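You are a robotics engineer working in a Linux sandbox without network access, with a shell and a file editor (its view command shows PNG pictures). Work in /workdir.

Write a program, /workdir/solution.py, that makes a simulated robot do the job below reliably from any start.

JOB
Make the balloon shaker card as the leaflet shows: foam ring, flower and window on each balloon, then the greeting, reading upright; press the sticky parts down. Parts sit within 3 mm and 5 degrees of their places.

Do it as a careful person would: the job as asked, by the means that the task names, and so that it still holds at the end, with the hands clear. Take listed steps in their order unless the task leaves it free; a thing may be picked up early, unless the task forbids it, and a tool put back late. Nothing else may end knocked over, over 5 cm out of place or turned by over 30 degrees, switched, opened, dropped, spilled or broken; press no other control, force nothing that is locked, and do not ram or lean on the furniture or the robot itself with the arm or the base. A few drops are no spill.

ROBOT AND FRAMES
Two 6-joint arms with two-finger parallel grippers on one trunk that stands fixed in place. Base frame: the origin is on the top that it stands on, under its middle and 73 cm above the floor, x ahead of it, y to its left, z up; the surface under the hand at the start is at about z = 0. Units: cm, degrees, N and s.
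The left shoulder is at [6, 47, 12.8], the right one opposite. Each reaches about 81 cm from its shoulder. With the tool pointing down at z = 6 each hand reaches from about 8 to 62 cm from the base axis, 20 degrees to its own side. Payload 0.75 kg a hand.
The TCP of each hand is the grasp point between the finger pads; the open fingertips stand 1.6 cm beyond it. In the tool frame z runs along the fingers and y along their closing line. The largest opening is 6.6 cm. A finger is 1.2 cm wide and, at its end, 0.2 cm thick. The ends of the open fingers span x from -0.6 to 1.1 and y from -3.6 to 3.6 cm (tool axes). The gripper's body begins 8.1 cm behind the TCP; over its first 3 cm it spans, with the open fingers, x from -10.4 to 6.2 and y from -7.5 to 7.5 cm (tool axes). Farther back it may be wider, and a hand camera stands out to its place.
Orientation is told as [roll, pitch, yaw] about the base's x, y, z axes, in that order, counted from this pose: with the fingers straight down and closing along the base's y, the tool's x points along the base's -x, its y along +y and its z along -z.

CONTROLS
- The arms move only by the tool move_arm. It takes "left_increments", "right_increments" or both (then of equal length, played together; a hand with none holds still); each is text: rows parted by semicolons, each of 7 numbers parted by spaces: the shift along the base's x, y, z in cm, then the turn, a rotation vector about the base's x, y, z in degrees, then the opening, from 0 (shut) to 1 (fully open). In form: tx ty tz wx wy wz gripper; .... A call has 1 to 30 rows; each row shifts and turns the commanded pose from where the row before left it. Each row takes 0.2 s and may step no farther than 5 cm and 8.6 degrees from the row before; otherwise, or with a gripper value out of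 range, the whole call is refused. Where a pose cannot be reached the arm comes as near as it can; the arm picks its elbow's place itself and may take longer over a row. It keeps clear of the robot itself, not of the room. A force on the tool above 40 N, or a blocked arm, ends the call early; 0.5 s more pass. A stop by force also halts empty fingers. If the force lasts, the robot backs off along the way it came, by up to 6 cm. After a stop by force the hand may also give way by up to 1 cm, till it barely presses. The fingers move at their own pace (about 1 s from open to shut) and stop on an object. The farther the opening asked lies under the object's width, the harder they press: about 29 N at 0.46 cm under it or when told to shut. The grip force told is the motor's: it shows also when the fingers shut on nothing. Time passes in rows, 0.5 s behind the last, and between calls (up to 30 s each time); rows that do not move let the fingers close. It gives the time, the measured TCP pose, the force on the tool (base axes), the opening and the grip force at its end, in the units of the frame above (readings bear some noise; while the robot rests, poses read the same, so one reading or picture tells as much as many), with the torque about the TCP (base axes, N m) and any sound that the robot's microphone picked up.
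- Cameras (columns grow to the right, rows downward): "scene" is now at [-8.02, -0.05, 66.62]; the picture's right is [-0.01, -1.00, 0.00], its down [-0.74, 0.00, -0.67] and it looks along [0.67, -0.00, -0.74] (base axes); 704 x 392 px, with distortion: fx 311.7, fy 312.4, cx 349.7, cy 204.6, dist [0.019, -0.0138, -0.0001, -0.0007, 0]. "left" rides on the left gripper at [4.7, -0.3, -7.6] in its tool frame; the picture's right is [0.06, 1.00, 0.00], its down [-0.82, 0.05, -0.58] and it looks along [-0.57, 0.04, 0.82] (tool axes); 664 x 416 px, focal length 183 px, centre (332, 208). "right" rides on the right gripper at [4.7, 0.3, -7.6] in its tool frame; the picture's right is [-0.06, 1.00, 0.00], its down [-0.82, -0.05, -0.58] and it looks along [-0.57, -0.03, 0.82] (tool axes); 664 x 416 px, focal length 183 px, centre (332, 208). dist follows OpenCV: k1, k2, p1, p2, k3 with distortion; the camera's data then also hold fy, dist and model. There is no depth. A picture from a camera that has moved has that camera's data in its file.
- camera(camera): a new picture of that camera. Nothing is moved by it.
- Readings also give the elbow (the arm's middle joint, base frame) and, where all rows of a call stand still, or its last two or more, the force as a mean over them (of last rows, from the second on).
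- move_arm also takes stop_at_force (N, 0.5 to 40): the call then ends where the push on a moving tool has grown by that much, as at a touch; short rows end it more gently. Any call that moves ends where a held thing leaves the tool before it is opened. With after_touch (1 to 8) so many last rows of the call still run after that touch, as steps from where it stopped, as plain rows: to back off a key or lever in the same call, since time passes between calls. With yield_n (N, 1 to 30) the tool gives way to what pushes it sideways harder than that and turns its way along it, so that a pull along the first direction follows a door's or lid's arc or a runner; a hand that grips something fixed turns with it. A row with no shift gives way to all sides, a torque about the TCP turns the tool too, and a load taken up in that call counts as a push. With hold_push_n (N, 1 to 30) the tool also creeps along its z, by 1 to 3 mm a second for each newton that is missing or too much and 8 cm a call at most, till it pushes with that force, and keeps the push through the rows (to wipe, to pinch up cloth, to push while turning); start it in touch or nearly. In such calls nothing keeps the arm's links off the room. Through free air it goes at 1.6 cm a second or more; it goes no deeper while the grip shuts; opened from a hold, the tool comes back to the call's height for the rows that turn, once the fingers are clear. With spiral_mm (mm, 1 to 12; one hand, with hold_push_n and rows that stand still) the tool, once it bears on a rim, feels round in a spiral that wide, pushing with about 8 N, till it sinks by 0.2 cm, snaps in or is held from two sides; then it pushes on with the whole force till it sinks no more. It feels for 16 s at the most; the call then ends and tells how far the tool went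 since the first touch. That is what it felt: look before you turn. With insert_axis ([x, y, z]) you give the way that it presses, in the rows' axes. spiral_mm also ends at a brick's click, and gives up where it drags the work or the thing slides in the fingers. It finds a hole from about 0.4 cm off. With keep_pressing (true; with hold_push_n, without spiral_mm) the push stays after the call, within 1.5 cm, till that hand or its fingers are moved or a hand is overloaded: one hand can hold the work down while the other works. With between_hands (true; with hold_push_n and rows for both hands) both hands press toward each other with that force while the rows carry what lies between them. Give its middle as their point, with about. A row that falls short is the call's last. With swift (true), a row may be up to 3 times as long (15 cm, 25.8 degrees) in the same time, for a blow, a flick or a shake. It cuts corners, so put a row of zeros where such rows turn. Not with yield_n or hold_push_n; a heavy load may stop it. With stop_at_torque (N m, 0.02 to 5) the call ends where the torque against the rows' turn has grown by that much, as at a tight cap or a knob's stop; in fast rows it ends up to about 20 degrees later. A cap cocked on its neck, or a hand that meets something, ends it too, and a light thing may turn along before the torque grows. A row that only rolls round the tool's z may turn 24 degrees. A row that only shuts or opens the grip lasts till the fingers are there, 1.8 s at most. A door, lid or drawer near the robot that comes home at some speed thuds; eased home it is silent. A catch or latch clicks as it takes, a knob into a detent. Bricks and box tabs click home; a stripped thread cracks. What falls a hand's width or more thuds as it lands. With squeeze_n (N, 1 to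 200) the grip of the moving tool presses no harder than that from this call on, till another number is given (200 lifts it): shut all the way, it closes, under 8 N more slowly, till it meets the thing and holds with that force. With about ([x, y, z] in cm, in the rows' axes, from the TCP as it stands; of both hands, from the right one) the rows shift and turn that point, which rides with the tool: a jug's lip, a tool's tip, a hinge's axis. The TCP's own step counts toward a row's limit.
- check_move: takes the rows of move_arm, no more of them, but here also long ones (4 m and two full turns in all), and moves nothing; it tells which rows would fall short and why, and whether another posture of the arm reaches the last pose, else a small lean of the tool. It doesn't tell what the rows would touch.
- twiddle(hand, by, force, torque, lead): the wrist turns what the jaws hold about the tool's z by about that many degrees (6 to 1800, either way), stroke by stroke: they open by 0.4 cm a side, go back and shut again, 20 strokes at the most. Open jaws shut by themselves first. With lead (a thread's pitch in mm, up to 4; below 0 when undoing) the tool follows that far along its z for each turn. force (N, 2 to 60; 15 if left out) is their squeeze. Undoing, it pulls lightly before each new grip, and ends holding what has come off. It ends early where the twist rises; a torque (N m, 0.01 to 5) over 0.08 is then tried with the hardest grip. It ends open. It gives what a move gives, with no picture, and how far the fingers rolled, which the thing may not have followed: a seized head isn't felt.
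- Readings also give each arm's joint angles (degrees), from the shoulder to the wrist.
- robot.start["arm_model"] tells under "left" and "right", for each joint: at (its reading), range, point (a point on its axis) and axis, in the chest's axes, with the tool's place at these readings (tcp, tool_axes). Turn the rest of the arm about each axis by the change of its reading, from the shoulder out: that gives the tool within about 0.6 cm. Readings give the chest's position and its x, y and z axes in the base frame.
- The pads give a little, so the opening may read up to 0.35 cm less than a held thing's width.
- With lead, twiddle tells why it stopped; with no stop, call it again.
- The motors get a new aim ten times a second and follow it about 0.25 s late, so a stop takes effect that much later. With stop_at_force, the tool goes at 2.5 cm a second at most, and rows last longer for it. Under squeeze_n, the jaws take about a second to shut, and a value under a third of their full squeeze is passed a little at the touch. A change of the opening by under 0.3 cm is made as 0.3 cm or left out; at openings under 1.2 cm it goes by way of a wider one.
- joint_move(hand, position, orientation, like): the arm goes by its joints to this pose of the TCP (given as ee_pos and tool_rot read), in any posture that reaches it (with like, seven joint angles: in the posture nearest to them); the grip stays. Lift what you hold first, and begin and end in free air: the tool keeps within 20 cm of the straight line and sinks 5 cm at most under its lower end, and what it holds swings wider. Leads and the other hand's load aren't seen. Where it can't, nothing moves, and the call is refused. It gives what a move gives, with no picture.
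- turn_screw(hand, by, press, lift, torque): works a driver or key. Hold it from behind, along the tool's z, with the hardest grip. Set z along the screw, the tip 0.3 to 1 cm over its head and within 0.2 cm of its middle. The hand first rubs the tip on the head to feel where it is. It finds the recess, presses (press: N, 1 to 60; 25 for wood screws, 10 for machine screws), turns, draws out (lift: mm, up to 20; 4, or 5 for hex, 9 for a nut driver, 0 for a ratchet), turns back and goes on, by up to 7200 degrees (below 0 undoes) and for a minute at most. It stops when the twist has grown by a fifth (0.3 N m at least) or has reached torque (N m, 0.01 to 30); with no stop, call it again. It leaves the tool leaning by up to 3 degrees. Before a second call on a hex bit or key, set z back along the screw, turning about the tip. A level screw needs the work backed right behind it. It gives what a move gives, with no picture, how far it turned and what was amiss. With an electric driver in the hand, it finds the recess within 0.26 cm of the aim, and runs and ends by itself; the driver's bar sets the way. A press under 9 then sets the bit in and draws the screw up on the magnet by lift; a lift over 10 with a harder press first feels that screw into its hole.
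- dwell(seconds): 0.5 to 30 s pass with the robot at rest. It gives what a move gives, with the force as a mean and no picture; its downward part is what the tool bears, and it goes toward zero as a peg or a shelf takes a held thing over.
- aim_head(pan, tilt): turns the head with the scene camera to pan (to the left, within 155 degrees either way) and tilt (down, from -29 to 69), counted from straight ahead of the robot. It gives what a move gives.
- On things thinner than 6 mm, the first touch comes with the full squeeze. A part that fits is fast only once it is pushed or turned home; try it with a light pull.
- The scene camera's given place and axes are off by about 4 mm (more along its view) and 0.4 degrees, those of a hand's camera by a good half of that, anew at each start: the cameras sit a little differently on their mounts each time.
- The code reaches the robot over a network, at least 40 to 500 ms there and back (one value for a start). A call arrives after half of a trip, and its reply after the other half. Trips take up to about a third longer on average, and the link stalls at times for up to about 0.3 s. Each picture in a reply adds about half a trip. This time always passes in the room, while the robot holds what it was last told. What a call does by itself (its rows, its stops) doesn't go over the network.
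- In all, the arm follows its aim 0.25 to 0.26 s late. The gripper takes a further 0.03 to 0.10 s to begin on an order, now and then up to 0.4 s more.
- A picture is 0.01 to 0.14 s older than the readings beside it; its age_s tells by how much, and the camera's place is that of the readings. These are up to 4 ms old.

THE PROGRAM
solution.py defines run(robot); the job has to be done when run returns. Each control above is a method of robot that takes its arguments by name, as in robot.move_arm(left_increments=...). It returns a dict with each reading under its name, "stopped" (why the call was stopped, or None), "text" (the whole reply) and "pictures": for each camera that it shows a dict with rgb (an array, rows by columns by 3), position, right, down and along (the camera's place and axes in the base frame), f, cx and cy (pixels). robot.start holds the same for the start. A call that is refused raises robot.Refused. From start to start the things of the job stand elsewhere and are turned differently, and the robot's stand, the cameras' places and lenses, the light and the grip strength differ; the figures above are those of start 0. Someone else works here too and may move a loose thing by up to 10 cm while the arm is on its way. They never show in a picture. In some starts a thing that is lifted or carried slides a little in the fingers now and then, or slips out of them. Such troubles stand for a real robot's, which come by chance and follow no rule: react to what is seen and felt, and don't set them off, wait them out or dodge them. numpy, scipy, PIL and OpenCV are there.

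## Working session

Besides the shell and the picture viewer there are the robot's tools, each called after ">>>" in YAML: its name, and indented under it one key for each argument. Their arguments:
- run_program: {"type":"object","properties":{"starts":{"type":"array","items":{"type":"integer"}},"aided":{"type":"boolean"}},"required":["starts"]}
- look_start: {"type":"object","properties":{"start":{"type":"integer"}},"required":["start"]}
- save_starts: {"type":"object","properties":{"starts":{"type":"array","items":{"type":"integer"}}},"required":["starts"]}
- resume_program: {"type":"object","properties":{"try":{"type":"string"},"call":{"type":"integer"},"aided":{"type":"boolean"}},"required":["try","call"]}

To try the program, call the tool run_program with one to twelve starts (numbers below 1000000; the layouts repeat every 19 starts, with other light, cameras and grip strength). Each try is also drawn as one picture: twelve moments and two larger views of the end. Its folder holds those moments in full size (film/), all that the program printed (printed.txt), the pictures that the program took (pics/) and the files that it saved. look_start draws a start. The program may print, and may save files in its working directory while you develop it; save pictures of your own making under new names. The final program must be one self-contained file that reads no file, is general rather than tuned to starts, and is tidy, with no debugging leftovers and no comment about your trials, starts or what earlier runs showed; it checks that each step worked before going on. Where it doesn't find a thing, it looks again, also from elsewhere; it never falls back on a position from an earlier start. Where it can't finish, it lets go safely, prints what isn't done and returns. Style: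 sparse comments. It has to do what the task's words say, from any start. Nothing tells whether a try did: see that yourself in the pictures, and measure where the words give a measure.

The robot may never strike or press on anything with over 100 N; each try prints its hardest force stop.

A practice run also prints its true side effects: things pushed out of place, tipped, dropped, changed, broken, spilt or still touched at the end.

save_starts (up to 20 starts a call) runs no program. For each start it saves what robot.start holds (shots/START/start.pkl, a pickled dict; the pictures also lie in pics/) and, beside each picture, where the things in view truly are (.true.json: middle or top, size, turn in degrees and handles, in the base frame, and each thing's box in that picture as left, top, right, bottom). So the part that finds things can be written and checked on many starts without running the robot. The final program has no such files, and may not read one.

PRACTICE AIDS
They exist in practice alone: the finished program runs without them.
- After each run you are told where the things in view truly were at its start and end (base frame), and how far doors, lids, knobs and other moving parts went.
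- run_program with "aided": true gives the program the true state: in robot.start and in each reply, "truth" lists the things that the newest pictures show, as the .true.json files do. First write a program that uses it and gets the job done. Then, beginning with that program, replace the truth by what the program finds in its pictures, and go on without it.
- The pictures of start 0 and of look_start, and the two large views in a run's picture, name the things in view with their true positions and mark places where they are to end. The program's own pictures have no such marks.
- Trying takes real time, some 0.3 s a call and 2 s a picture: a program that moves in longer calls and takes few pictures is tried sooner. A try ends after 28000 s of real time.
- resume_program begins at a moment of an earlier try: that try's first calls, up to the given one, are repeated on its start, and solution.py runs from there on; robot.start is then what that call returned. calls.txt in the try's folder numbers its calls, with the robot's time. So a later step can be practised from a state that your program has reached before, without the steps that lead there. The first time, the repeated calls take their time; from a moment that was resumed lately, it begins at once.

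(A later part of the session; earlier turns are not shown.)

```bash
cd /workdir/dev; wc -l src/*.py; cat src/a_geom.py src/b_kit.py src/c_vision.py
```

```text
  101 src/a_geom.py
   91 src/b_kit.py
  231 src/c_vision.py
   92 src/d_board.py
  183 src/e_arm.py
  150 src/f_hand.py
  174 src/g_job.py
   55 src/z_dev.py
 1077 total
"""Makes the balloon shaker card: foam rings, flowers, windows, then the greeting.

Lengths are in cm, angles in degrees, forces in N. Poses are 4 x 4 matrices, in the board frame
(under the middle of the cutting mat) unless they belong to an arm.
"""
from contextlib import suppress
from dataclasses import dataclass
from itertools import product

import cv2
import numpy as np
from scipy.ndimage import gaussian_filter1d
from scipy.spatial.transform import Rotation


class Trouble(Exception):
    """A step did not work."""


class Slip(Trouble):
    """The fingers felt their load go."""


# ---------------------------------------------------------------- geometry

UP = np.array([0.0, 0.0, 1.0])
inv = np.linalg.inv
norm = np.linalg.norm


def turn(rotvec):
    return Rotation.from_rotvec(rotvec, degrees=True).as_matrix()


def pose(rot=np.eye(3), pos=(0, 0, 0)):
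    out = np.eye(4)
    out[:3, :3], out[:3, 3] = rot, pos
    return out


def flat(pos, yaw=0.0):
    return pose(turn(UP * yaw), pos)


def yaw_of(frame):
    return np.degrees(np.arctan2(-frame[0, 1], frame[1, 1]))


def tilt_of(frame):
    return np.degrees(np.arccos(min(abs(frame[2, 2]), 1.0)))


def apply(frame, points):
    return np.asarray(points) @ frame[:3, :3].T + frame[:3, 3]


def nudge(frame, step):
    """Shifts a frame by step[:3] and turns it in place by step[3:]."""
    return pose(turn(step[3:]) @ frame[:3, :3], frame[:3, 3] + step[:3])


def raised(frame, by):
    return pose(frame[:3, :3], frame[:3, 3] + UP * by)


def at_height(frame, z):
    return raised(frame, z - frame[2, 3])


def gap(goal, frame):
    rotvec = Rotation.from_matrix(goal[:3, :3] @ frame[:3, :3].T).as_rotvec(degrees=True)
    return np.r_[goal[:3, 3] - frame[:3, 3], rotvec]


def wrap(angle, period=360.0):
    return (angle + period / 2) % period - period / 2


# An outline is an array of point pairs: a point on an edge and one just ahead, counterclockwise.

def segment(a, b, step=0.5, trim=0.0):
    a, b = np.array(a, float), np.array(b, float)
    length = norm(b - a)
    count = max(2, round((length - 2 * trim) / step))
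    along = trim + (np.arange(count) + 0.5) / count * (length - 2 * trim)
    return a + (along[:, None] + [0, 0.01])[..., None] * (b - a) / length


def rectangle(half, z=0.0, step=0.5, trim=0.0):
    corners = [(half[0] * i, half[1] * j, z) for i, j in ((1, -1), (1, 1), (-1, 1), (-1, -1), (1, -1))]
    return np.concatenate([segment(a, b, step, trim) for a, b in zip(corners, corners[1:])])


def arc(radius, centre=(0, 0, 0), start=0.0, end=360.0, count=72):
    angle = np.radians(start + (np.arange(count)[:, None] + 0.5) / count * (end - start) + [0, 0.3])
    return np.stack([np.cos(angle), np.sin(angle), 0 * angle], -1) * radius + centre


def petals(radius):
    petal = arc(0.3 * radius, (0.7 * radius, 0, 0), -70, 70, 9)
    return np.concatenate([apply(flat((0, 0, 0), angle), petal) for angle in range(0, 360, 45)])


# ---------------------------------------------------------------- the kit

MAT_Z, CARD_Z, STAND_Z = 1.7, 1.8, 2.6
MAT_HALF = np.array([12.0, 37.0])
CARD_HALF = np.array([6.35, 8.9])
GRID = 2.5
RING_THICK = 0.5
WHITE = (0.11, -0.06)


def tint_of(rgb):
    """Log red/green and log blue/green."""
    logs = np.log(rgb + 10)
    return logs[..., ::2] - logs[..., 1:2]


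@dataclass(eq=False)
class Part:
    """A flat part. Its pose is that of its underside's middle; place is where it belongs on the card."""
    name: str
    kind: str
    half: float
    hole: float
    thick: float
    tint: tuple  # against the mat's colour
    place: tuple
    half_length: float = 0.0
    pose: np.ndarray = None

    @property
    def reach(self):
        return max(self.half, self.half_length)

    @property
    def period(self):
        """The turn after which the part looks the same; None if it is round."""
        return {"flower": 45.0, "greeting": 360.0}.get(self.kind)

    def outline(self):
        if self.kind == "greeting":
            return rectangle((self.half, self.half_length), step=0.2, trim=0.1)
        if self.kind == "flower":
            return petals(self.half)
        return np.concatenate([arc(self.half), arc(self.hole)[:, ::-1]])

    def depth(self, xy):
        """How far points lie outside the part's coloured face."""
        if self.kind == "greeting":
            return (np.abs(xy) - (self.half, self.half_length)).max(-1)
        radius = norm(xy, axis=-1)
        return np.maximum(radius - self.half * (0.93 if self.kind == "flower" else 1), self.hole - radius)

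    def likeness(self, rgb):
        """From 0 to 1: how much of the part's colour there is in balanced pixels."""
        tint, own = tint_of(rgb), np.array(self.tint, np.float32)
        if self.kind == "ring":
            return np.exp(-np.square(tint - own).sum(-1) / (2 * 0.07 ** 2)) * np.clip(rgb.mean(-1) / 65 - 2, 0.3, 1)
        along, aside = tint @ own / (own @ own), tint @ (own[::-1] * [-1, 1]) / (own @ own)
        return np.clip(1.3 * (along - 1.5 * np.abs(aside)) - 0.1, 0, 1).astype(np.float32)


def kit():
    """The parts, in the leaflet's order."""
    pink, teal, orange = (2.0, 5.3), (2.9, -0.7), (1.5, -5.8)
    return [
        Part("large ring", "ring", 2.8, 2.26, RING_THICK, WHITE, (*pink, 0)),
        Part("medium ring", "ring", 2.4, 1.86, RING_THICK, WHITE, (*teal, 0)),
        Part("small ring", "ring", 2.0, 1.46, RING_THICK, WHITE, (*orange, 0)),
        Part("gold flower", "flower", 1.6, 0.53, 0.3, (0.31, -1.2), (*pink, 0)),
        Part("purple flower", "flower", 1.25, 0.42, 0.3, (0.47, 0.62), (*teal, 0)),
        Part("red flower", "flower", 0.9, 0.3, 0.3, (1.1, 0.05), (*orange, 0)),
        Part("pink window", "window", 2.9, 2.24, 0.12, (0.8, 0.33), (*pink, RING_THICK)),
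        Part("teal window", "window", 2.5, 1.85, 0.12, (-0.85, 0.0), (*teal, RING_THICK)),
        Part("orange window", "window", 2.1, 1.43, 0.12, (0.57, -0.85), (*orange, RING_THICK)),
        Part("greeting", "greeting", 0.9, 0.0, 0.3, (-0.12, 0.52), (-4.4, 0.0, 0), half_length=4.2),
    ]


def grid_lines():
    x, y = MAT_HALF - 1
    xs = np.r_[-x, np.arange(-(x // GRID), x // GRID + 1) * GRID, x]
    ys = np.r_[-y, np.arange(-(y // GRID), y // GRID + 1) * GRID, y]
    return np.concatenate([segment((v, -y, MAT_Z), (v, y, MAT_Z), 0.62) for v in xs] +
                          [segment((-x, v, MAT_Z), (x, v, MAT_Z), 0.62) for v in ys])


MAT_GRID = grid_lines()
MAT_RIM = rectangle(MAT_HALF, MAT_Z, 0.6)
CARD_RIM = rectangle(CARD_HALF, 0.0, 0.3, 0.3)


# ---------------------------------------------------------------- vision

def camera_pose(picture):
    axes = np.transpose([picture["right"], picture["down"], picture["along"]])
    return pose(Rotation.from_matrix(axes).as_matrix(), picture["position"])


class View:
    """A picture, with its camera's pose in the board frame."""

    def __init__(self, picture, camera):
        self.rgb = np.asarray(picture["rgb"], np.float32)
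        self.focal = np.array([picture["f"], picture.get("fy", picture["f"])])
        self.centre = np.array([picture["cx"], picture["cy"]]) - 0.5
        self.dist = picture.get("dist")
        self.camera = camera
        self.free = np.ones(self.rgb.shape[:2], np.uint8)

    def project(self, points, camera=None):
        camera = self.camera if camera is None else camera
        local = (points - camera[:3, 3]) @ camera[:3, :3]
        xy = local[..., :2] / np.maximum(local[..., 2:], 0.05)
        if self.dist is not None:
            r2 = np.minimum((xy ** 2).sum(-1, keepdims=True), 3.0)
            xy = xy * (1 + self.dist[0] * r2 + self.dist[1] * r2 ** 2)
        return xy * self.focal + self.centre

    def sample(self, uv, image=None):
        image = self.rgb if image is None else image
        grid = np.clip(uv, -9, 9999).astype(np.float32).reshape(len(uv), -1, 2)
        return cv2.remap(image, grid, None, cv2.INTER_LINEAR).reshape(uv.shape[:-1] + image.shape[2:])

    def sees(self, uv):
        return self.sample(uv, self.free) > 0

    def hide(self, points, margin=3):
        outline = np.clip(self.project(points), -5000, 5000).astype(np.int32)
        cv2.fillPoly(self.free, [outline], 0)
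        cv2.polylines(self.free, [outline], True, 0, 2 * margin)

    def balance(self, points):
        """Scales the colours so that the mat at these points is mid grey."""
        uv = self.project(points)
        seen = self.sample(uv)[self.sees(uv)]
        if len(seen) > 10:
            tints = tint_of(seen)
            alike = norm(tints[:, None] - tints, axis=-1) < 0.025
            self.rgb = self.rgb * (130 / (np.median(seen[alike[alike.sum(1).argmax()]], axis=0) + 1))

    def match(self, measure, depth, centre, span, size, scale, yaws=(0.0,)):
        """Slides a shape over a level plane; returns its best pose and how far it stands out there."""
        band = 0.25 + 1.5 / scale
        rim = int((size + band) * scale)
        x, y = (np.arange(-n, n + 1) / scale for n in (np.multiply(span, scale).astype(int) + rim))
        points = np.stack(np.meshgrid(x, y, [0], indexing="ij"), -1)[:, :, 0] + centre
        uv = self.project(points)
        seen = self.sees(uv).astype(np.float32)
        image = measure(self.sample(uv)) * seen
        stencil = np.stack(np.mgrid[-rim:rim + 1, -rim:rim + 1], -1) / scale

        def mean(mask):
            mask = mask.astype(np.float32) / np.float32(mask.sum())
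            total, cover = (cv2.matchTemplate(layer, mask, cv2.TM_CCORR) for layer in (image, seen))
            return total / np.where(cover > 0.5, cover, np.nan)

        best, found = -1.0, flat(centre)
        for yaw in yaws:
            outside = depth(stencil @ turn(UP * yaw)[:2, :2])
            inner, outer = mean((outside < 0) & (outside > -2 * band)), mean((outside > 0.1) & (outside < band))
            score = np.nan_to_num((inner - outer) / (np.abs(inner) + np.abs(outer) + 0.3), nan=-1)
            i, j = np.unravel_index(score.argmax(), score.shape)
            if score[i, j] > best:
                best, found = score[i, j], flat(points[i + rim, j + rim], yaw)
        return found, float(best)

    def seek(self, uv, reach, respond):
        """Looks across each point of a projected outline for the peak of respond(colour profile)."""
        tangent = uv[:, 1] - uv[:, 0]
        tangent /= norm(tangent, axis=1, keepdims=True) + 1e-9
        normal = tangent[:, ::-1] * [-1, 1]
        offsets = np.arange(-2 * reach - 8, 2 * reach + 9) / 2
        across = uv[:, :1] + offsets[:, None] * normal[:, None]
        profile = sum(self.sample(across + k * tangent[:, None]) for k in (-1, 0, 1)) / 3
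        free = cv2.erode(self.sample(across, self.free), np.ones((1, 7), np.uint8))
        response = (respond(profile) * free)[:, 7:-7]
        best = response[:, 1:-1].argmax(1) + 1
        a, b, c = (response[np.arange(len(uv)), best + k] for k in (-1, 0, 1))
        peak = (b >= a) & (b >= c) & (a > 0) & (c > 0)
        offset = offsets[7:-7][best] + 0.25 * (a - c) / np.minimum(a - 2 * b + c, -1e-6) * peak
        return normal, offset, np.clip(b, 0, 1) * peak


def slope(signal, sigma=1.5):
    return gaussian_filter1d(signal, sigma, axis=1, order=1) * sigma * 2.5


def ridge(signal):
    middle = gaussian_filter1d(signal, 1.3, axis=1)
    left, right = np.roll(middle, 5, 1), np.roll(middle, -5, 1)
    return middle - (left + right) / 2 - np.abs(left - right) * 0.3


def soft(response, half):
    response = np.maximum(response, 0)
    return response / (response + half)


def blueness(rgb):
    return np.log((rgb[..., 2] + 10) / (rgb[..., 0] + 10))


def lightness(rgb):
    return np.log(np.clip(rgb.mean(-1), 100, 220))


def mat_rim(profile):
    return soft(-slope(blueness(profile), 2.0) - 0.15, 0.4)


def bright_rim(profile):
    grey = profile.mean(-1)
    return soft(-slope(grey) / (gaussian_filter1d(grey, 4, axis=1) + 10) - 0.1, 0.4)


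def dark_rim(profile):
    grey = profile.mean(-1)
    return soft(slope(grey) / (gaussian_filter1d(grey, 4, axis=1) + 10) - 0.1, 0.4)


def light_line(profile):
    grey = profile.mean(-1)
    return soft(ridge(grey) / (gaussian_filter1d(grey, 6, axis=1) + 10) - 0.015, 0.06)


def dark_line(profile):
    grey = profile.mean(-1)
    return soft(ridge(-grey) / (gaussian_filter1d(grey, 6, axis=1) + 10) - 0.015, 0.06)


def align(view, features, prior, reaches):
    """Fits a small motion so that outlines fall on their edges in the picture.

    A feature is (outline, respond, place), where place(points, step) projects points under the motion;
    prior is the motion's expected size. Returns the motion and, for each feature, how many of its points
    were in view and how many found their edge.
    """
    step = np.zeros(len(prior))
    stiffness = np.diag(1 / np.square(prior))
    seen, found = np.zeros((2, len(features)))
    for reach in reaches:
        rows = []
        for index, (outline, respond, place) in enumerate(features):
            uv = place(outline, step)
            keep = view.sees(uv[:, 0]) if len(uv) else []
            seen[index] = np.sum(keep)
            if seen[index]:
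                normal, offset, weight = view.seek(uv[keep], reach, respond)
                moved = [place(outline[keep, 0], step + 0.01 * e) - uv[keep, 0] for e in np.eye(len(step))]
                jacobian = (np.array(moved) * normal).sum(-1).T / 0.01
                rows.append(np.column_stack([jacobian, offset, weight, np.full(len(offset), index)]))
        if not rows:
            break
        rows = np.concatenate(rows)
        jacobian, (offset, weight, owner) = rows[:, :-3], rows[:, -3:].T
        change = np.zeros(len(step))
        for scale in np.geomspace(reach / 2, max(reach / 8, 0.35), 8):
            w = weight / (1 + ((offset - jacobian @ change) / scale) ** 2) ** 2
            change = np.linalg.solve(jacobian.T @ (jacobian * w[:, None]) + stiffness,
                                     jacobian.T @ (w * offset) - stiffness @ step)
        step += change
        hits = (np.abs(offset - jacobian @ change) < 0.7) & (weight > 0.15)
        found = np.bincount(owner[hits].astype(int), minlength=len(features))
    return step, seen, found


def fit_part(view, part, guess, prior, reaches=(5, 3, 2, 2), squash=0.0, axes=np.eye(3)):
    """Refines a part's pose on its silhouette; also returns the share of the outline that fits."""
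    def moved(step):
        return nudge(guess, (step.reshape(2, 3) @ axes.T).ravel())

    def colour_edge(profile):
        grey = profile.mean(-1)
        change = norm(slope(profile - 0.7 * grey[..., None]), axis=-1) / (gaussian_filter1d(grey, 6, axis=1) + 10)
        like = gaussian_filter1d(part.likeness(profile), 1.0, axis=1)
        return soft(change - 0.015, 0.12) * soft(np.roll(like, 3, 1) - 0.6 * np.roll(like, -4, 1), 0.03)

    def place(points, step):
        return view.project(apply(moved(step), points))

    heights = (0.14, 0.2) if part.kind == "flower" else (0, part.thick)
    bottom, top = (part.outline() * [1 + squash / 2, 1 - squash, 1] + UP * z for z in heights)
    outward = np.cross(bottom[:, 1] - bottom[:, 0], UP) / norm(bottom[:, 1] - bottom[:, 0], axis=1)[:, None]
    sight = apply(inv(guess), view.camera[:3, 3]) - bottom[:, 0]
    wall = (sight * outward).sum(-1) / norm(sight, axis=1)
    features = [(np.where(wall[:, None, None] > 0, bottom, top), colour_edge, place)]
    if part.kind == "ring":
        features.append((top[wall > 0.25], bright_rim, place))
    step, seen, found = align(view, features, prior, reaches)
    return moved(step), found[0] / max(seen[0], 0.4 * len(top))


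def find_part(view, part, centre, span, scale, yaws=None):
    """Searches around centre for a part that lies level; returns its rough pose and a score."""
    if part.kind != "greeting":
        yaws = (0.0,)
    elif yaws is None:
        yaws = np.arange(-90.0, 90.0, 6.0)
    size = np.hypot(part.half, part.half_length)
    top, score = view.match(part.likeness, part.depth, centre + UP * part.thick * 0.6, span, size, scale, yaws)
    return raised(top, -part.thick * 0.6), score


def petal_turn(view, part, guess):
    """The turn that takes a flower's guessed pose onto its petals."""
    rim = arc(0.93 * part.half, UP * part.thick * 0.6, count=96)[:, 0]
    uv = view.project(apply(guess, rim))
    like = part.likeness(view.sample(uv))
    seen = view.sees(uv)
    wave = ((like - (like * seen).sum() / max(seen.sum(), 1)) * seen * np.exp(8j * np.arctan2(rim[:, 1], rim[:, 0])))
    return np.angle(wave.sum(), deg=True) / 8


def reads_upright(view, part):
    """Tells by the gap between the words, which lies before the middle, which way the greeting reads."""
    x, y = np.meshgrid(np.linspace(-0.25, 0.25, 7), np.linspace(-1.2, 1.2, 49))
    points = apply(part.pose, np.stack([x, y, np.full_like(x, part.thick)], -1))
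    ink = gaussian_filter1d(view.sample(view.project(points))[..., 0].mean(1), 2.0)
    log("ink", ink)
    return y[ink.argmin(), 0] > 0
```

```bash
cd /workdir/dev; cat src/d_board.py src/e_arm.py
```

```text
class Board:
    """The cutting mat in the base frame, with the card and the parts on it."""

    def __init__(self):
        self.frame = np.eye(4)
        self.card = None
        self.parts = kit()

    def home(self, part):
        return self.card @ pose(pos=part.place)

    def on_card(self, points, margin=0.0):
        return (np.abs(apply(inv(self.card), points)[..., :2]) < CARD_HALF + margin).all(-1)

    def find(self, picture):
        """Finds the mat and the card in a picture of the scene camera; returns that view."""
        def box(half):
            return lambda xy: (np.abs(xy) - half).max(-1)

        view = View(picture, camera_pose(picture))
        if self.card is None:
            mat, score = view.match(blueness, box(MAT_HALF), np.array([35, 0, MAT_Z]), (20, 30), norm(MAT_HALF), 1.0,
                                    np.arange(-45.0, 46.0, 1.5))
            self.frame = at_height(mat, 0)
        camera = inv(self.frame) @ view.camera
        rim = MAT_RIM, mat_rim, lambda points, step: view.project(points, nudge(camera, step))
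        step, seen, found = align(view, [rim], [1, 1, 0.5, 0.3, 0.3, 1], [8, 4, 2, 2])
        log("mat", step, seen, found)
        if found[0] < 0.35 * len(MAT_RIM):
            raise Trouble("the cutting mat is not in sight")
        view.camera = nudge(camera, step)
        if self.card is None:
            frame = camera_pose(picture) @ inv(view.camera)
            self.frame = flat(apply(frame, UP * MAT_Z) * [1, 1, 0], yaw_of(frame))
        view.balance(MAT_GRID[:, 0] + [0.9, 0.9, 0])

        card, score = view.match(lightness, box(CARD_HALF), UP * CARD_Z, MAT_HALF - 5, norm(CARD_HALF), 3.0,
                                 np.arange(-90.0, 90.0, 3.0))
        rim = CARD_RIM, bright_rim, lambda points, step: view.project(apply(nudge(card, step), points))
        step, seen, found = align(view, [rim], [0.5, 0.5, 0.01, 0.01, 0.01, 2], [3, 2, 2])
        log("card", score, card[:2, 3], yaw_of(card), step, seen, found)
        if found[0] < 0.4 * len(CARD_RIM):
            raise Trouble("the card is not in sight")
        if self.card is None:
            self.card = max((nudge(card, step) @ flat((0, 0, 0), yaw) for yaw in (0, 180)),
                            key=lambda way: self.pinkness(view, way))
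        else:
            card = nudge(card, step)
            self.card = flat(card[:3, 3], yaw_of(self.card) + wrap(yaw_of(card) - yaw_of(self.card), 180))
        return view

    def pinkness(self, view, card):
        largest = self.parts[0]
        points = apply(card, arc(largest.half / 2, largest.place)[:, 0])
        return np.median(tint_of(view.sample(view.project(points)))[:, 0])

    def track(self, view):
        """Corrects a hand camera's pose on the mat's grid and rim, and the card's pose with it."""
        def fit(camera, wide):
            def on_mat(points, step):
                return view.project(points, nudge(camera, step[:6]))

            def on_card(points, step):
                return on_mat(apply(self.card @ flat((*step[6:8], 0), step[8]), points), step)

            def near(outline, distance):
                return outline[norm(outline[:, 0] - camera[:3, 3], axis=1) < distance]

            prior = [0.8, 0.8, 0.8, 3, 3, 3]
            if wide:
                features = [(near(MAT_RIM, 60), mat_rim, on_mat), (CARD_RIM, bright_rim, on_card)]
                step, _, _ = align(view, features, prior + [0.01] * 3, [30, 20, 10, 5, 3])
                return fit(nudge(camera, step[:6]), False)
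            grid = near(MAT_GRID[~self.on_card(MAT_GRID[:, 0], 0.6)], 2.2 * (camera[2, 3] - MAT_Z))
            features = [(grid, light_line, on_mat), (near(MAT_RIM, 40), mat_rim, on_mat),
                        (CARD_RIM, bright_rim, on_card)]
            step, seen, found = align(view, features, prior + [0.07, 0.07, 0.25], [7, 4, 2, 2])
            return found.sum(), nudge(camera, step[:6]), step[6:], seen, found

        support, camera, shift, seen, found = max((fit(view.camera, wide) for wide in (False, True)),
                                                  key=lambda result: result[0])
        log("track", seen, found, shift)
        if support < max(60, 0.25 * seen.sum()):
            raise Trouble("the hand camera has lost the mat")
        view.camera = camera
        if found[2] > 50 and norm(camera[:3, 3] - self.card[:3, 3]) < 22:
            self.card = self.card @ flat((*shift[:2], 0), shift[2])
        points = MAT_GRID[:, 0] + [0.9, 0.9, 0]
        view.balance(points[~self.on_card(points, 1.0) & (norm(points - camera[:3, 3], axis=1) < 25)])
        return found[2] / max(seen[2], 1)


# ---------------------------------------------------------------- arms

DOWN = np.diag([-1.0, 1.0, -1.0])
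TIP = pose(pos=(0.25, 0.0, 1.6))  # middle of the fingertips' ends in the tool frame
MAX_OPENING = 6.6
JOINTS = [0, 1, 3, 4, 5, 6]
JOINT_PLAY = np.array([0.14, 0.85, 0.33, 0.12, 0.17, 0.11])  # half the dead band that friction leaves
JOINT_SCATTER = np.array([0.06, 0.13, 0.2, 0.11, 0.2, 0.1])
JOINT_STIFFNESS = np.array([7.0, 7.0, 8.0, 3.0, 3.0, 3.0])  # N cm per square degree
SHOULDER = [1]
LEVEL_JOINTS = [0, 3, 4, 5]  # these hardly change the fingertips' height


def level(pos, yaw, lean=0.0):
    """A pose of the fingertips: pointing down, leaning outward about their closing line."""
    return pose(turn(UP * yaw) @ turn([0, -lean, 0]) @ DOWN, pos)


def eased(count):
    return 1 - np.linspace(1, 0, count + 1)[1:] ** 1.4


class Chain:
    """Kinematics of one arm, from its joints to the fingertips."""

    def __init__(self, model, chest):
        self.at = np.array(model["at"])[JOINTS]
        self.range = np.array(model["range"])[JOINTS]
        self.points = apply(chest, np.array(model["point"])[JOINTS])
        axes = np.array(model["axis"])[JOINTS] @ chest[:3, :3].T
        self.axes = axes / norm(axes, axis=1, keepdims=True)
        tool = pose(Rotation.from_matrix(np.transpose(model["tool_axes"])).as_matrix(), model["tcp"])
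        self.end = chest @ tool @ TIP

    def forward(self, q):
        frame, axes, points = np.eye(4), [], []
        for rot, axis, point in zip(turn(self.axes * (q - self.at)[:, None]), self.axes, self.points):
            axes.append(frame[:3, :3] @ axis)
            points.append(apply(frame, point))
            frame = frame @ pose(rot, point - rot @ point)
        end = frame @ self.end
        return end, np.vstack([np.radians(np.cross(axes, end[:3, 3] - points).T), np.transpose(axes)])

    def inverse(self, goal, q):
        for _ in range(30):
            end, jacobian = self.forward(q)
            change = np.linalg.solve(jacobian.T @ jacobian + 1e-5 * np.eye(6), jacobian.T @ gap(goal, end))
            q = q + change / max(1.0, np.abs(change).max() / 15)
            if np.abs(change).max() < 1e-3:
                break
        return q

    def reaches(self, goal, q):
        """Whether a pose can be had with the elbow well bent and no joint near its stop."""
        q = self.inverse(goal, q)
        return (norm(gap(goal, self.forward(q)[0])) < 0.05 and q[2] > 44
                and (np.abs(q - self.range.mean(1)) < np.diff(self.range)[:, 0] / 2 - 5).all())


class Arm:
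    """Moves the fingertips by the arm's readings, leading each joint by the play that its friction leaves."""

    def __init__(self, robot, side):
        self.robot, self.side = robot, side
        start = robot.start
        self.chain = Chain(start["arm_model"][side], pose(np.transpose(start["chest axes"]), start["chest position"]))
        self.read(start)
        self.aim = self.end
        self.grip = min(self.width / MAX_OPENING, 1.0)
        self.bands = np.column_stack([np.zeros(6), JOINT_PLAY])
        self.doubt = np.array([np.diag([0.3 + play, 0.2 * play]) ** 2 for play in JOINT_PLAY])

    def read(self, reply):
        rot = Rotation.from_euler("xyz", reply[self.side + "_tool_rot"], degrees=True).as_matrix() @ DOWN
        self.end = pose(rot, reply[self.side + "_ee_pos"]) @ TIP
        q = np.array(reply[self.side + "_joint angles"])[JOINTS]
        end, jacobian = self.chain.forward(q)
        weight = jacobian.T / np.square([0.02, 0.02, 0.02, 0.08, 0.08, 0.08])
        self.q = q + np.linalg.solve(weight @ jacobian + np.eye(6) / 0.06 ** 2, weight @ gap(self.end, end))
        self.width = reply[self.side + "_gripper_width"]
        self.squeeze = reply[self.side + "_finger_force"]
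        self.force = np.array(reply.get(self.side + "_mean force", reply[self.side + "_wrist_force"]))

    def send(self, aims, **options):
        rows, still = [], all(aim is self.aim for aim in aims)
        for aim in aims:
            step = gap(aim @ inv(TIP), self.aim @ inv(TIP))
            count = int(max(norm(step[:3]) / 4.9, norm(step[3:]) / 8.4)) + 1
            rows += [" ".join(f"{v:.4f}" for v in (*step / count, self.grip))] * count
            self.aim = aim
        for first in range(0, len(rows), 30):
            reply = self.robot.move_arm(**{self.side + "_increments": ";".join(rows[first:first + 30])}, **options)
            self.read(reply)
            log("move", self.side, self.aim, reply)
            if reply["stopped"]:
                if not still:
                    self.resume()
                raise (Slip if "held thing" in reply["stopped"] else Trouble)(reply["stopped"])

    def swing(self, goal):
        """Moves by the joints to a pose in free air, after which the commanded pose is known exactly."""
        tool = goal @ inv(TIP)
        angles = Rotation.from_matrix(tool[:3, :3] @ DOWN).as_euler("xyz", degrees=True)
        like = np.insert(self.chain.inverse(goal, self.q), 2, 0.0)
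        self.read(self.robot.joint_move(hand=self.side, position=tool[:3, 3].tolist(), orientation=angles.tolist(),
                                        like=like.tolist()))
        self.aim = goal

    def resume(self):
        """Gives the arm a known aim where it stands, after a call that ended early."""
        self.aim = self.end
        with suppress(self.robot.Refused):
            self.swing(self.chain.forward(self.q + self.band(self.q)[0])[0])

    def band(self, q):
        """Middle and half width of each joint's dead band; the shoulder's grows with its load."""
        return self.bands[:, 0], self.bands[:, 1] + 0.6 * np.sin(np.radians(q[1])) * np.eye(6)[1]

    def follow(self, path, free=True):
        """Runs the joints through a path and leaves them free of strain; in free air it learns their play."""
        start, last = self.q, self.chain.inverse(self.aim, self.q)
        ways = np.sign(np.diff(path, axis=0, prepend=[start]))
        middle, half = self.band(start)
        aims = list(np.linspace(last, start + middle + ways[0] * half * 0.9, 4)[1:])
        for q, way in zip(path, ways):
            middle, half = self.band(q)
            aims.append(q + middle + way * half)
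        aims += [aims[-1], aims[-1], q + middle]
        moving = ways.any(0)
        self.send([self.chain.forward(np.where(moving, aim, last))[0] for aim in aims])
        log("learn", self.side, start, q, self.q, way, aims[-2] - self.q, self.bands.copy(), None, free)
        self.doubt += np.diag([0.008, 0.003]) ** 2 * (np.abs(q - start).max() + 3) ** 2
        for j in np.flatnonzero(moving & free):
            row = np.array([1, way[j]])
            gain = self.doubt[j] @ row / (row @ self.doubt[j] @ row + JOINT_SCATTER[j] ** 2)
            self.bands[j] += gain * np.clip(q[j] - self.q[j], -1.5, 1.5)
            self.doubt[j] -= np.outer(gain, row @ self.doubt[j])
        self.bands[:, 0] += 0.5 * (q - self.q) * (~moving & free)

    def move(self, goal, speed):
        """Goes along a straight line, at speed cm a row."""
        q, path = self.q, []
        origin, total = self.chain.forward(q)[0], gap(goal, self.end)
        for share in eased(int(max(norm(total[:3]) / speed, norm(total[3:]) / 7) * 1.4) + 3):
            q = self.chain.inverse(nudge(origin, total * share), q)
            path.append(q)
        if norm(gap(nudge(origin, total), self.chain.forward(q)[0])) > 0.5:
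            raise Trouble(f"the {self.side} arm cannot reach that far")
        self.follow(np.array(path))

    def trim(self, step, joints, free=True):
        """Makes a short step with those of the joints whose help outweighs their scatter."""
        tolerance = np.array([0.05, 0.05, 0.1, 1.5, 1.5, 0.6])
        jacobian, step = self.chain.forward(self.q)[1] / tolerance[:, None], step / tolerance
        options = []
        for mask in list(product((False, True), repeat=len(joints)))[1:]:
            chosen, change = np.compress(mask, joints), np.zeros(6)
            change[chosen] = np.linalg.lstsq(jacobian[:, chosen], step, rcond=None)[0]
            scatter = np.square(jacobian * JOINT_SCATTER)[:, chosen].sum()
            options.append((np.square(step - jacobian @ change).sum() + 0.5 * scatter, change))
        change = min(options, key=lambda option: option[0])[1]
        with suppress(Slip):
            self.follow(self.q + np.outer(eased(3 + int(np.abs(change).max() * 1.5)), change), free)

    def shoulder_step(self, rise):
        """How the fingertips move when the shoulder alone raises them by so much."""
        column = self.chain.forward(self.q)[1][:, SHOULDER[0]]
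        return column * rise / column[2]

    def bear(self, q, forces):
        """Pushes straight down from the joint angles q, with about these forces in turn."""
        levers = -self.chain.forward(q)[1][2]
        middle, half = self.band(q)
        slack = np.sign(levers) * half * (np.abs(levers) > 0.15)
        leads = [levers * force / JOINT_STIFFNESS + slack * min(force / 3, 1) for force in forces]
        self.send([self.chain.forward(q + middle + lead)[0] for lead in leads])

    def set_opening(self, width, squeeze=200):
        self.grip = min(width / MAX_OPENING, 1.0)
        with suppress(Slip):
            self.send([self.aim] * 2, squeeze_n=squeeze)
```

```bash
cd /workdir/dev; cat src/f_hand.py src/g_job.py src/z_dev.py
```

```text
TRAVEL_Z = 6.0
FIXED = 0.01  # prior for what is known not to change
FINGER_SHADE = np.array([(0.49, 0, 0), (1.3, 1.94, -4), (1.3, 30, -4), (-9, 30, -7), (-9, 0, -7),
                         (-2.6, 0.3, -6), (-0.49, 0, 0)])


def finger_edges(width):
    edge = np.concatenate([segment((1.04, 1.36, -2.69), (0.49, 0.168, 0), 0.2, 0.3),
                           segment((0.49, 0, 0), (-0.49, 0, 0), 0.07, 0.15),
                           segment((-0.49, 0, 0), (-1.45, 0.268, -2.69), 0.2, 0.3)]) + [0, width / 2, 0]
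    return np.concatenate([edge, edge[:, ::-1] * [1, -1, 1]])


class Hand(Arm):
    """An arm guided by its camera, which tells how far the fingertips truly are from their reading."""

    def __init__(self, robot, side, board):
        super().__init__(robot, side)
        self.board = board
        self.outward = 1 if side == "left" else -1
        self.rest = level((30, 40 * self.outward, 24), -45 * self.outward)
        self.rest_q = self.chain.inverse(self.rest, self.q)
        self.parked = False
        self.error = np.zeros(6)
        self.mount = inv(self.end) @ camera_pose(robot.start["pictures"][side])
        self.calibrated = False
        self.load = None
        self.held = None

    @property
    def tip(self):
        return nudge(inv(self.board.frame) @ self.end, self.error)

    def reading_for(self, tip):
        return self.board.frame @ nudge(tip, -self.error)

    def reaches(self, tip):
        return all(self.chain.reaches(self.reading_for(at_height(tip, z)), self.rest_q) for z in (tip[2, 3], TRAVEL_Z))

    def go(self, tip, speed=3.0):
        for _ in range(6):
            try:
                return self.move(self.reading_for(tip), speed)
            except Slip:
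                if self.load:
                    self.inspect()
        raise Trouble("the load keeps slipping")

    def rise(self, z=TRAVEL_Z):
        if self.tip[2, 3] < z - 0.7:
            self.go(at_height(self.tip, z), speed=0.8)

    def park(self):
        if not self.parked:
            if self.end[2, 3] < 18:
                self.rise()
                self.move(nudge(at_height(self.end, 14), np.r_[-2, 6 * self.outward, 0, 0, 0, 0]), 3.0)
            self.swing(self.rest)
            self.parked = True

    def travel(self, tip):
        """Goes over the things on the board to a place above tip."""
        if self.parked:
            self.parked = False
            self.go(nudge(at_height(tip, 12), np.r_[-1, 4 * self.outward, 0, 0, 0, 0]), speed=4.0)
            if not self.calibrated:
                self.calibrate()
        self.rise()
        self.go(at_height(tip, TRAVEL_Z))

    def picture(self):
        reply = self.robot.camera(camera=self.side)
        self.truth = reply.get("truth")  # dev
        return reply["pictures"][self.side]

    def calibrate(self):
        """Finds where the camera sits on the hand, from the outline of the open fingers."""
        self.set_opening(MAX_OPENING)
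        view = View(self.picture(), self.mount)
        edges = finger_edges(self.width), dark_rim, lambda points, step: view.project(points, nudge(self.mount, step))
        step, seen, found = align(view, [edges], [0.3, 0.3, 0.3, 0.25, 0.25, 0.25], [24, 16, 8, 4, 2, 2])
        log("calib", self.side, step, seen, found)
        if found[0] < 0.7 * seen[0]:
            raise Trouble(f"the {self.side} camera does not show the fingers clearly")
        self.mount, self.calibrated = nudge(self.mount, step), True
        self.track(view)

    def look(self):
        return self.track(View(self.picture(), self.mount))

    def track(self, view):
        view.camera = self.tip @ self.mount
        for side in (1, -1):
            view.hide(apply(self.tip, (FINGER_SHADE + [0, self.width / 2, 0]) * [1, side, 1]))
        free = view.free.copy()
        if self.load:
            view.hide(apply(self.tip @ self.held, self.load.outline()[:72 if self.load.hole else None, 0]), 6)
        log("pre", self.side, view.rgb.astype(np.uint8), view.camera, self.mount, self.width, self.truth, self.board.card, self.load and self.load.name, self.held)
        self.card_seen = self.board.track(view)
        view.free = free
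        self.error = gap(view.camera @ inv(self.mount), inv(self.board.frame) @ self.end)
        log("look", self.side, self.tip, self.error, self.board.card)
        return view

    def inspect(self):
        """Measures how the load sits between the fingers."""
        view, part = self.look(), self.load
        squash = max(1 - (self.width + 0.05) / (2 * part.half), 0) * (part.kind == "ring")
        prior = [0.3, 0.1, 0.15, 1.5, 5, 5 if part.period else FIXED]
        fitted, share = fit_part(view, part, self.tip @ self.held, prior, (8, 5, 3, 2, 2), squash,
                                 flat((0, 0, 0), yaw_of(self.tip))[:3, :3])
        log("part", part.name, "held", fitted, 0, share)
        if share < 0.3 or self.width < 2 * part.half - 0.8:
            raise Trouble(f"the {part.name} is not in the hand")
        self.held, part.pose = inv(self.tip) @ fitted, fitted

    def miss(self, goal):
        """The way to a pose, as a step in the base frame."""
        return (gap(goal, self.tip).reshape(2, 3) @ self.board.frame[:3, :3].T).ravel()

    def aside(self, goal):
        """The way to a pose that is left once the shoulder has seen to the height."""
        miss = self.miss(goal)
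        return miss - self.shoulder_step(miss[2]), -miss[2]

    def settle(self, goal, width, height, floor=None):
        """Brings the fingertips within width and height of goal, with something under them at floor.

        The shoulder sees to the height and the other joints to the rest, which is always put right first.
        """
        for attempt in range(16):
            aside, above = self.aside(goal)
            log("say", "  settle", aside, above)
            room = np.inf if floor is None else above + floor
            if (norm(aside[:2]) > width + 0.15 * max(above - 0.3, 0) or abs(aside[5]) > 1.0) and room > 0.08 and attempt < 12:
                self.trim(aside, LEVEL_JOINTS)
            elif above > height or above < -height and floor is None:
                drop = above - 0.25 if above > 0.6 and floor is not None else above
                self.trim(self.shoulder_step(-drop), SHOULDER, free=room - drop > 0.1)
                if room < 0.35 and self.aside(goal)[1] > above - 0.02:
                    break
            else:
                break
        return norm(self.aside(goal)[0][:2])

    def hover(self, goal, height):
        """The pose from which the shoulder alone lowers the fingertips onto goal."""
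        return nudge(goal, (self.shoulder_step(height).reshape(2, 3) @ self.board.frame[:3, :3]).ravel())


# ---------------------------------------------------------------- the job

GRIP_HEIGHT = {"ring": 0.15, "flower": 0.07, "window": -0.17, "greeting": 0.07}  # fingertips over the underside
SQUEEZE = 4.0
RING_SQUASH = 0.3
PRESS_FORCE = 18.0
PLACE_TOLERANCE, TURN_TOLERANCE = 0.24, 4.0


def grasp(frame, yaw, lean, height):
    """The fingertips' pose on a part; leaning fingers hold it near their lowest corners."""
    return level(frame[:3, 3] + UP * height, yaw, lean) @ pose(pos=(-0.35 * min(lean / 20, 1), 0, 0))


class Job:
    def __init__(self, robot):
        self.robot = robot
        self.board = Board()
        self.hands = [Hand(robot, side, self.board) for side in ("left", "right")]

    def use(self, hand):
        for other in self.hands:
            if other is not hand:
                other.park()

    def survey(self, parts):
        """Finds the board and these parts with the scene camera."""
        self.use(None)
        missing = "the board"
        for pan, tilt in ((0, 58), (18, 52), (-18, 52), (0, 45)):
            self.robot.aim_head(pan=pan, tilt=tilt)
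            try:
                view = self.board.find(self.robot.camera(camera="scene")["pictures"]["scene"])
            except Trouble:
                continue
            for part in parts:
                found, score = find_part(view, part, UP * STAND_Z, MAT_HALF - 1, 5.0)
                log("say", "survey", part.name, found[:3, 3], score)
                part.pose = found if score > 0.17 else None
            parts = [part for part in parts if part.pose is None]
            if not parts:
                return
            missing = ", ".join(part.name for part in parts)
        raise Trouble(f"cannot find {missing}")

    def by_distance(self, part):
        where = apply(self.board.frame, part.pose[:3, 3])
        return sorted(self.hands, key=lambda hand: norm(where - hand.chain.points[0]))

    def twist(self, part):
        """The turn that the part needs on its way to the card."""
        return wrap(yaw_of(self.board.card) - yaw_of(part.pose), part.period) if part.period else 0.0

    def plan(self, part):
        """Picks the hand, its yaw at the card and its lean, with the fingers clear of the next balloons."""
        home, twist, card_yaw = self.board.home(part), self.twist(part), yaw_of(self.board.card)
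        angles = (90, -90) if part.kind == "greeting" else (67.5, 90, 45)
        for lean, angle, hand in product(range(0, 36, 4), angles, self.by_distance(part)):
            yaw = -hand.outward * angle
            ends = grasp(home, card_yaw + yaw, lean, 0), grasp(part.pose, card_yaw + yaw - twist, lean, 0)
            if all(map(hand.reaches, ends)):
                log("say", "plan", part.name, hand.side, yaw, lean)
                return hand, yaw, lean
        raise Trouble(f"no hand can take the {part.name} to its place")

    def locate(self, view, part, span):
        """Measures a part that lies near its last known pose."""
        yaws = yaw_of(part.pose) + np.arange(-12.0, 13.0, 4.0)
        guess, score = find_part(view, part, part.pose[:3, 3], (span, span), 10.0, yaws)
        if part.kind == "flower":
            guess = guess @ flat((0, 0, 0), petal_turn(view, part, guess))
        fitted, share = fit_part(view, part, guess, [0.3, 0.3, FIXED, FIXED, FIXED, 5])
        log("part", part.name, "lie", fitted, score, share)
        if share < 0.3:
            raise Trouble(f"the {part.name} is not where it was")
        part.pose = fitted

    def pick(self, part):
        hand, yaw, lean = self.plan(part)

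        def goal():
            return grasp(part.pose, yaw_of(self.board.card) + yaw - self.twist(part), lean, GRIP_HEIGHT[part.kind])

        self.use(hand)
        hand.travel(goal())
        hand.set_opening(2 * part.half + 1.2)
        view = hand.look()
        self.locate(view, part, 2.0)
        if part.kind == "greeting":
            log("say", "upright", reads_upright(view, part))
        hand.go(hand.hover(goal(), 1.0), speed=1.0)
        self.locate(hand.look(), part, 0.5)
        hand.settle(goal(), 0.1, 0.09)

        hand.set_opening(2 * part.half - RING_SQUASH if part.kind == "ring" else 0, SQUEEZE)
        log("say", "closed", hand.width)
        if not part.period:
            part.pose = flat(part.pose[:3, 3], yaw_of(hand.tip))
        hand.load, hand.held = part, inv(hand.tip) @ raised(part.pose, 0.12 * (part.kind == "ring"))
        hand.held[1, 3] = 0
        if abs(hand.width - 2 * part.half) > 0.5:
            raise Trouble(f"the fingers have missed the {part.name}")
        hand.rise()
        hand.inspect()
        return hand, yaw, lean

    def place(self, part, hand, yaw, lean):
        def goal():
            home = self.board.home(part)
            tip = level((0, 0, 0), yaw_of(self.board.card) + yaw, lean)
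            if part.period:
                tip = flat((0, 0, 0), wrap(yaw_of(home) - yaw_of(tip @ hand.held), part.period)) @ tip
            tip[:3, 3] = home[:3, 3] - (tip @ hand.held)[:3, 3]
            floor = CARD_Z + (RING_THICK - 0.18 if part.kind == "flower" else 0)
            return raised(tip, max(floor - apply(tip, (0.49, 0, 0))[2], 0))

        hand.travel(goal())
        hand.inspect()
        hand.go(hand.hover(goal(), 1.4), speed=1.0)
        hand.settle(hand.hover(goal(), 0.7), 0.12, 0.2, floor=0.7)
        hand.inspect()
        hand.settle(hand.hover(goal(), 0.22), 0.07, 0.1, floor=0.22)
        log("say", "down", hand.aside(goal()))
        part.pose = at_height(flat((hand.tip @ hand.held)[:3, 3], yaw_of(hand.tip @ hand.held)), self.board.home(part)[2, 3])
        hand.set_opening(2 * part.half + (0.2 if part.kind == "flower" else 0.7))
        hand.load = None
        hand.rise(4.5)
        self.locate(hand.look(), part, 0.6)
        log("say", "PLACED", part.name, self.offset(part))

    def offset(self, part):
        """How far the part lies from its place, and by how much it is turned."""
        return norm((part.pose - self.board.home(part))[:2, 3]), abs(self.twist(part))

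    def press(self, part):
        """Presses a part down at four spots, with the fingertips on the foam."""
        card_yaw = yaw_of(self.board.card)
        hand = self.by_distance(part)[0]
        if part.kind == "greeting":
            strokes = [(0, 6.2), (0, 2.0)]
        else:
            across = 2 * part.hole + 0.3
            strokes = [(-90 * hand.outward, across), (0, across)]
        self.use(hand)
        for yaw, opening in strokes:
            def goal():
                return level(part.pose[:3, 3] + UP * part.thick, card_yaw + yaw)

            if hand.parked or norm((hand.tip - goal())[:2, 3]) > 2:
                hand.travel(goal())
            hand.go(hand.hover(goal(), 1.5), speed=1.5)
            hand.set_opening(opening)
            self.locate(hand.look(), part, 0.5)
            hand.settle(hand.hover(goal(), 0.1), 0.1, 0.1, floor=0.1)
            q, t0 = hand.q, hand.tip
            effort = PRESS_FORCE - 4
            hand.bear(q, [*np.linspace(0, effort, 7), *[effort] * 7])
            log("say", "PRESS", part.name, hand.force, gap(hand.tip, t0), hand.tip[:3, 3] - goal()[:3, 3])
            hand.bear(q, np.linspace(effort, 0, 4))
            hand.rise(4.2)

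    def run(self):
        self.survey(self.board.parts)
        for part in self.board.parts:
            self.place(part, *self.pick(part))
            if part.kind != "flower":
                self.press(part)
        self.use(None)


def run(robot):
    Job(robot).run()


import pickle, traceback, os, copy
LOG = []
np.set_printoptions(precision=2, suppress=True, linewidth=200)
def log(*a):
    LOG.append(a)
    if a[0] == 'say': OUT.append(' '.join(fmt(x) for x in a[1:]))
OUT = []
CKPT = {}
def fmt(x): return ' '.join(map(fmt, x)) if isinstance(x, tuple) else f'{x:.2f}' if isinstance(x, float) else str(x)
class Proxy:
    def __init__(s, r): s.r, s.n, s.start, s.Refused = r, 0, r.start, r.Refused
    def __getattr__(s, k):
        def f(**a):
            s.n += 1
            s.last = getattr(s.r, k)(**a)
            return s.last
        return f
def snap(job, tag):
    b = job.board
    CKPT.setdefault(tag, copy.deepcopy(dict(n=job.robot.n, board={k: v for k, v in vars(b).items() if k != 'parts'}, parts=[vars(p) for p in b.parts],
        hands=[{k: (v.name if k == 'load' and v else v) for k, v in vars(h).items() if k not in ('robot', 'board', 'chain')} for h in job.hands])))
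def restore(robot, run, tag):
    c = pickle.load(open(f'/workdir/runs/{run}/ckpt.pkl', 'rb'))
    robot.start, c = c['start'], c[tag]
    robot.n = c['n']
    job = Job(robot)
    vars(job.board).update(c['board'])
    for p, d in zip(job.board.parts, c['parts']): p.pose = d['pose']
    for h, d in zip(job.hands, c['hands']):
        vars(h).update(d); h.load = next((p for p in job.board.parts if p.name == h.load), None)
    return job
def hook(name):
    real = getattr(Job, name)
    def f(self, part, *a, **k):
        snap(self, f'{name} {part.name}')
        return real(self, part, *a, **k)
    setattr(Job, name, f)
for name in ('pick', 'place', 'press'): hook(name)
def truth(hand, *words):
    return [(t['name'][:14], t['centre'], t['yaw'], t['tilt']) for t in hand.robot.last.get('truth') or [] if any(w in t['name'] for w in words)]
real_run = run
def run(robot):
    robot = Proxy(robot)
    try:
        if os.path.exists('/workdir/dev/EXP.py'):
            exec(open('/workdir/dev/EXP.py').read(), {**globals(), 'robot': robot})
        else:
            real_run(robot)
    except Exception:
        OUT.append(traceback.format_exc()); print(OUT[-1][-400:])
    finally:
        CKPT['start'] = {k: v for k, v in robot.start.items() if k != 'truth'}
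        pickle.dump(LOG, open('log.pkl', 'wb')); pickle.dump(CKPT, open('ckpt.pkl', 'wb')); open('say.txt', 'w').write('\n'.join(OUT) + '\n')
```

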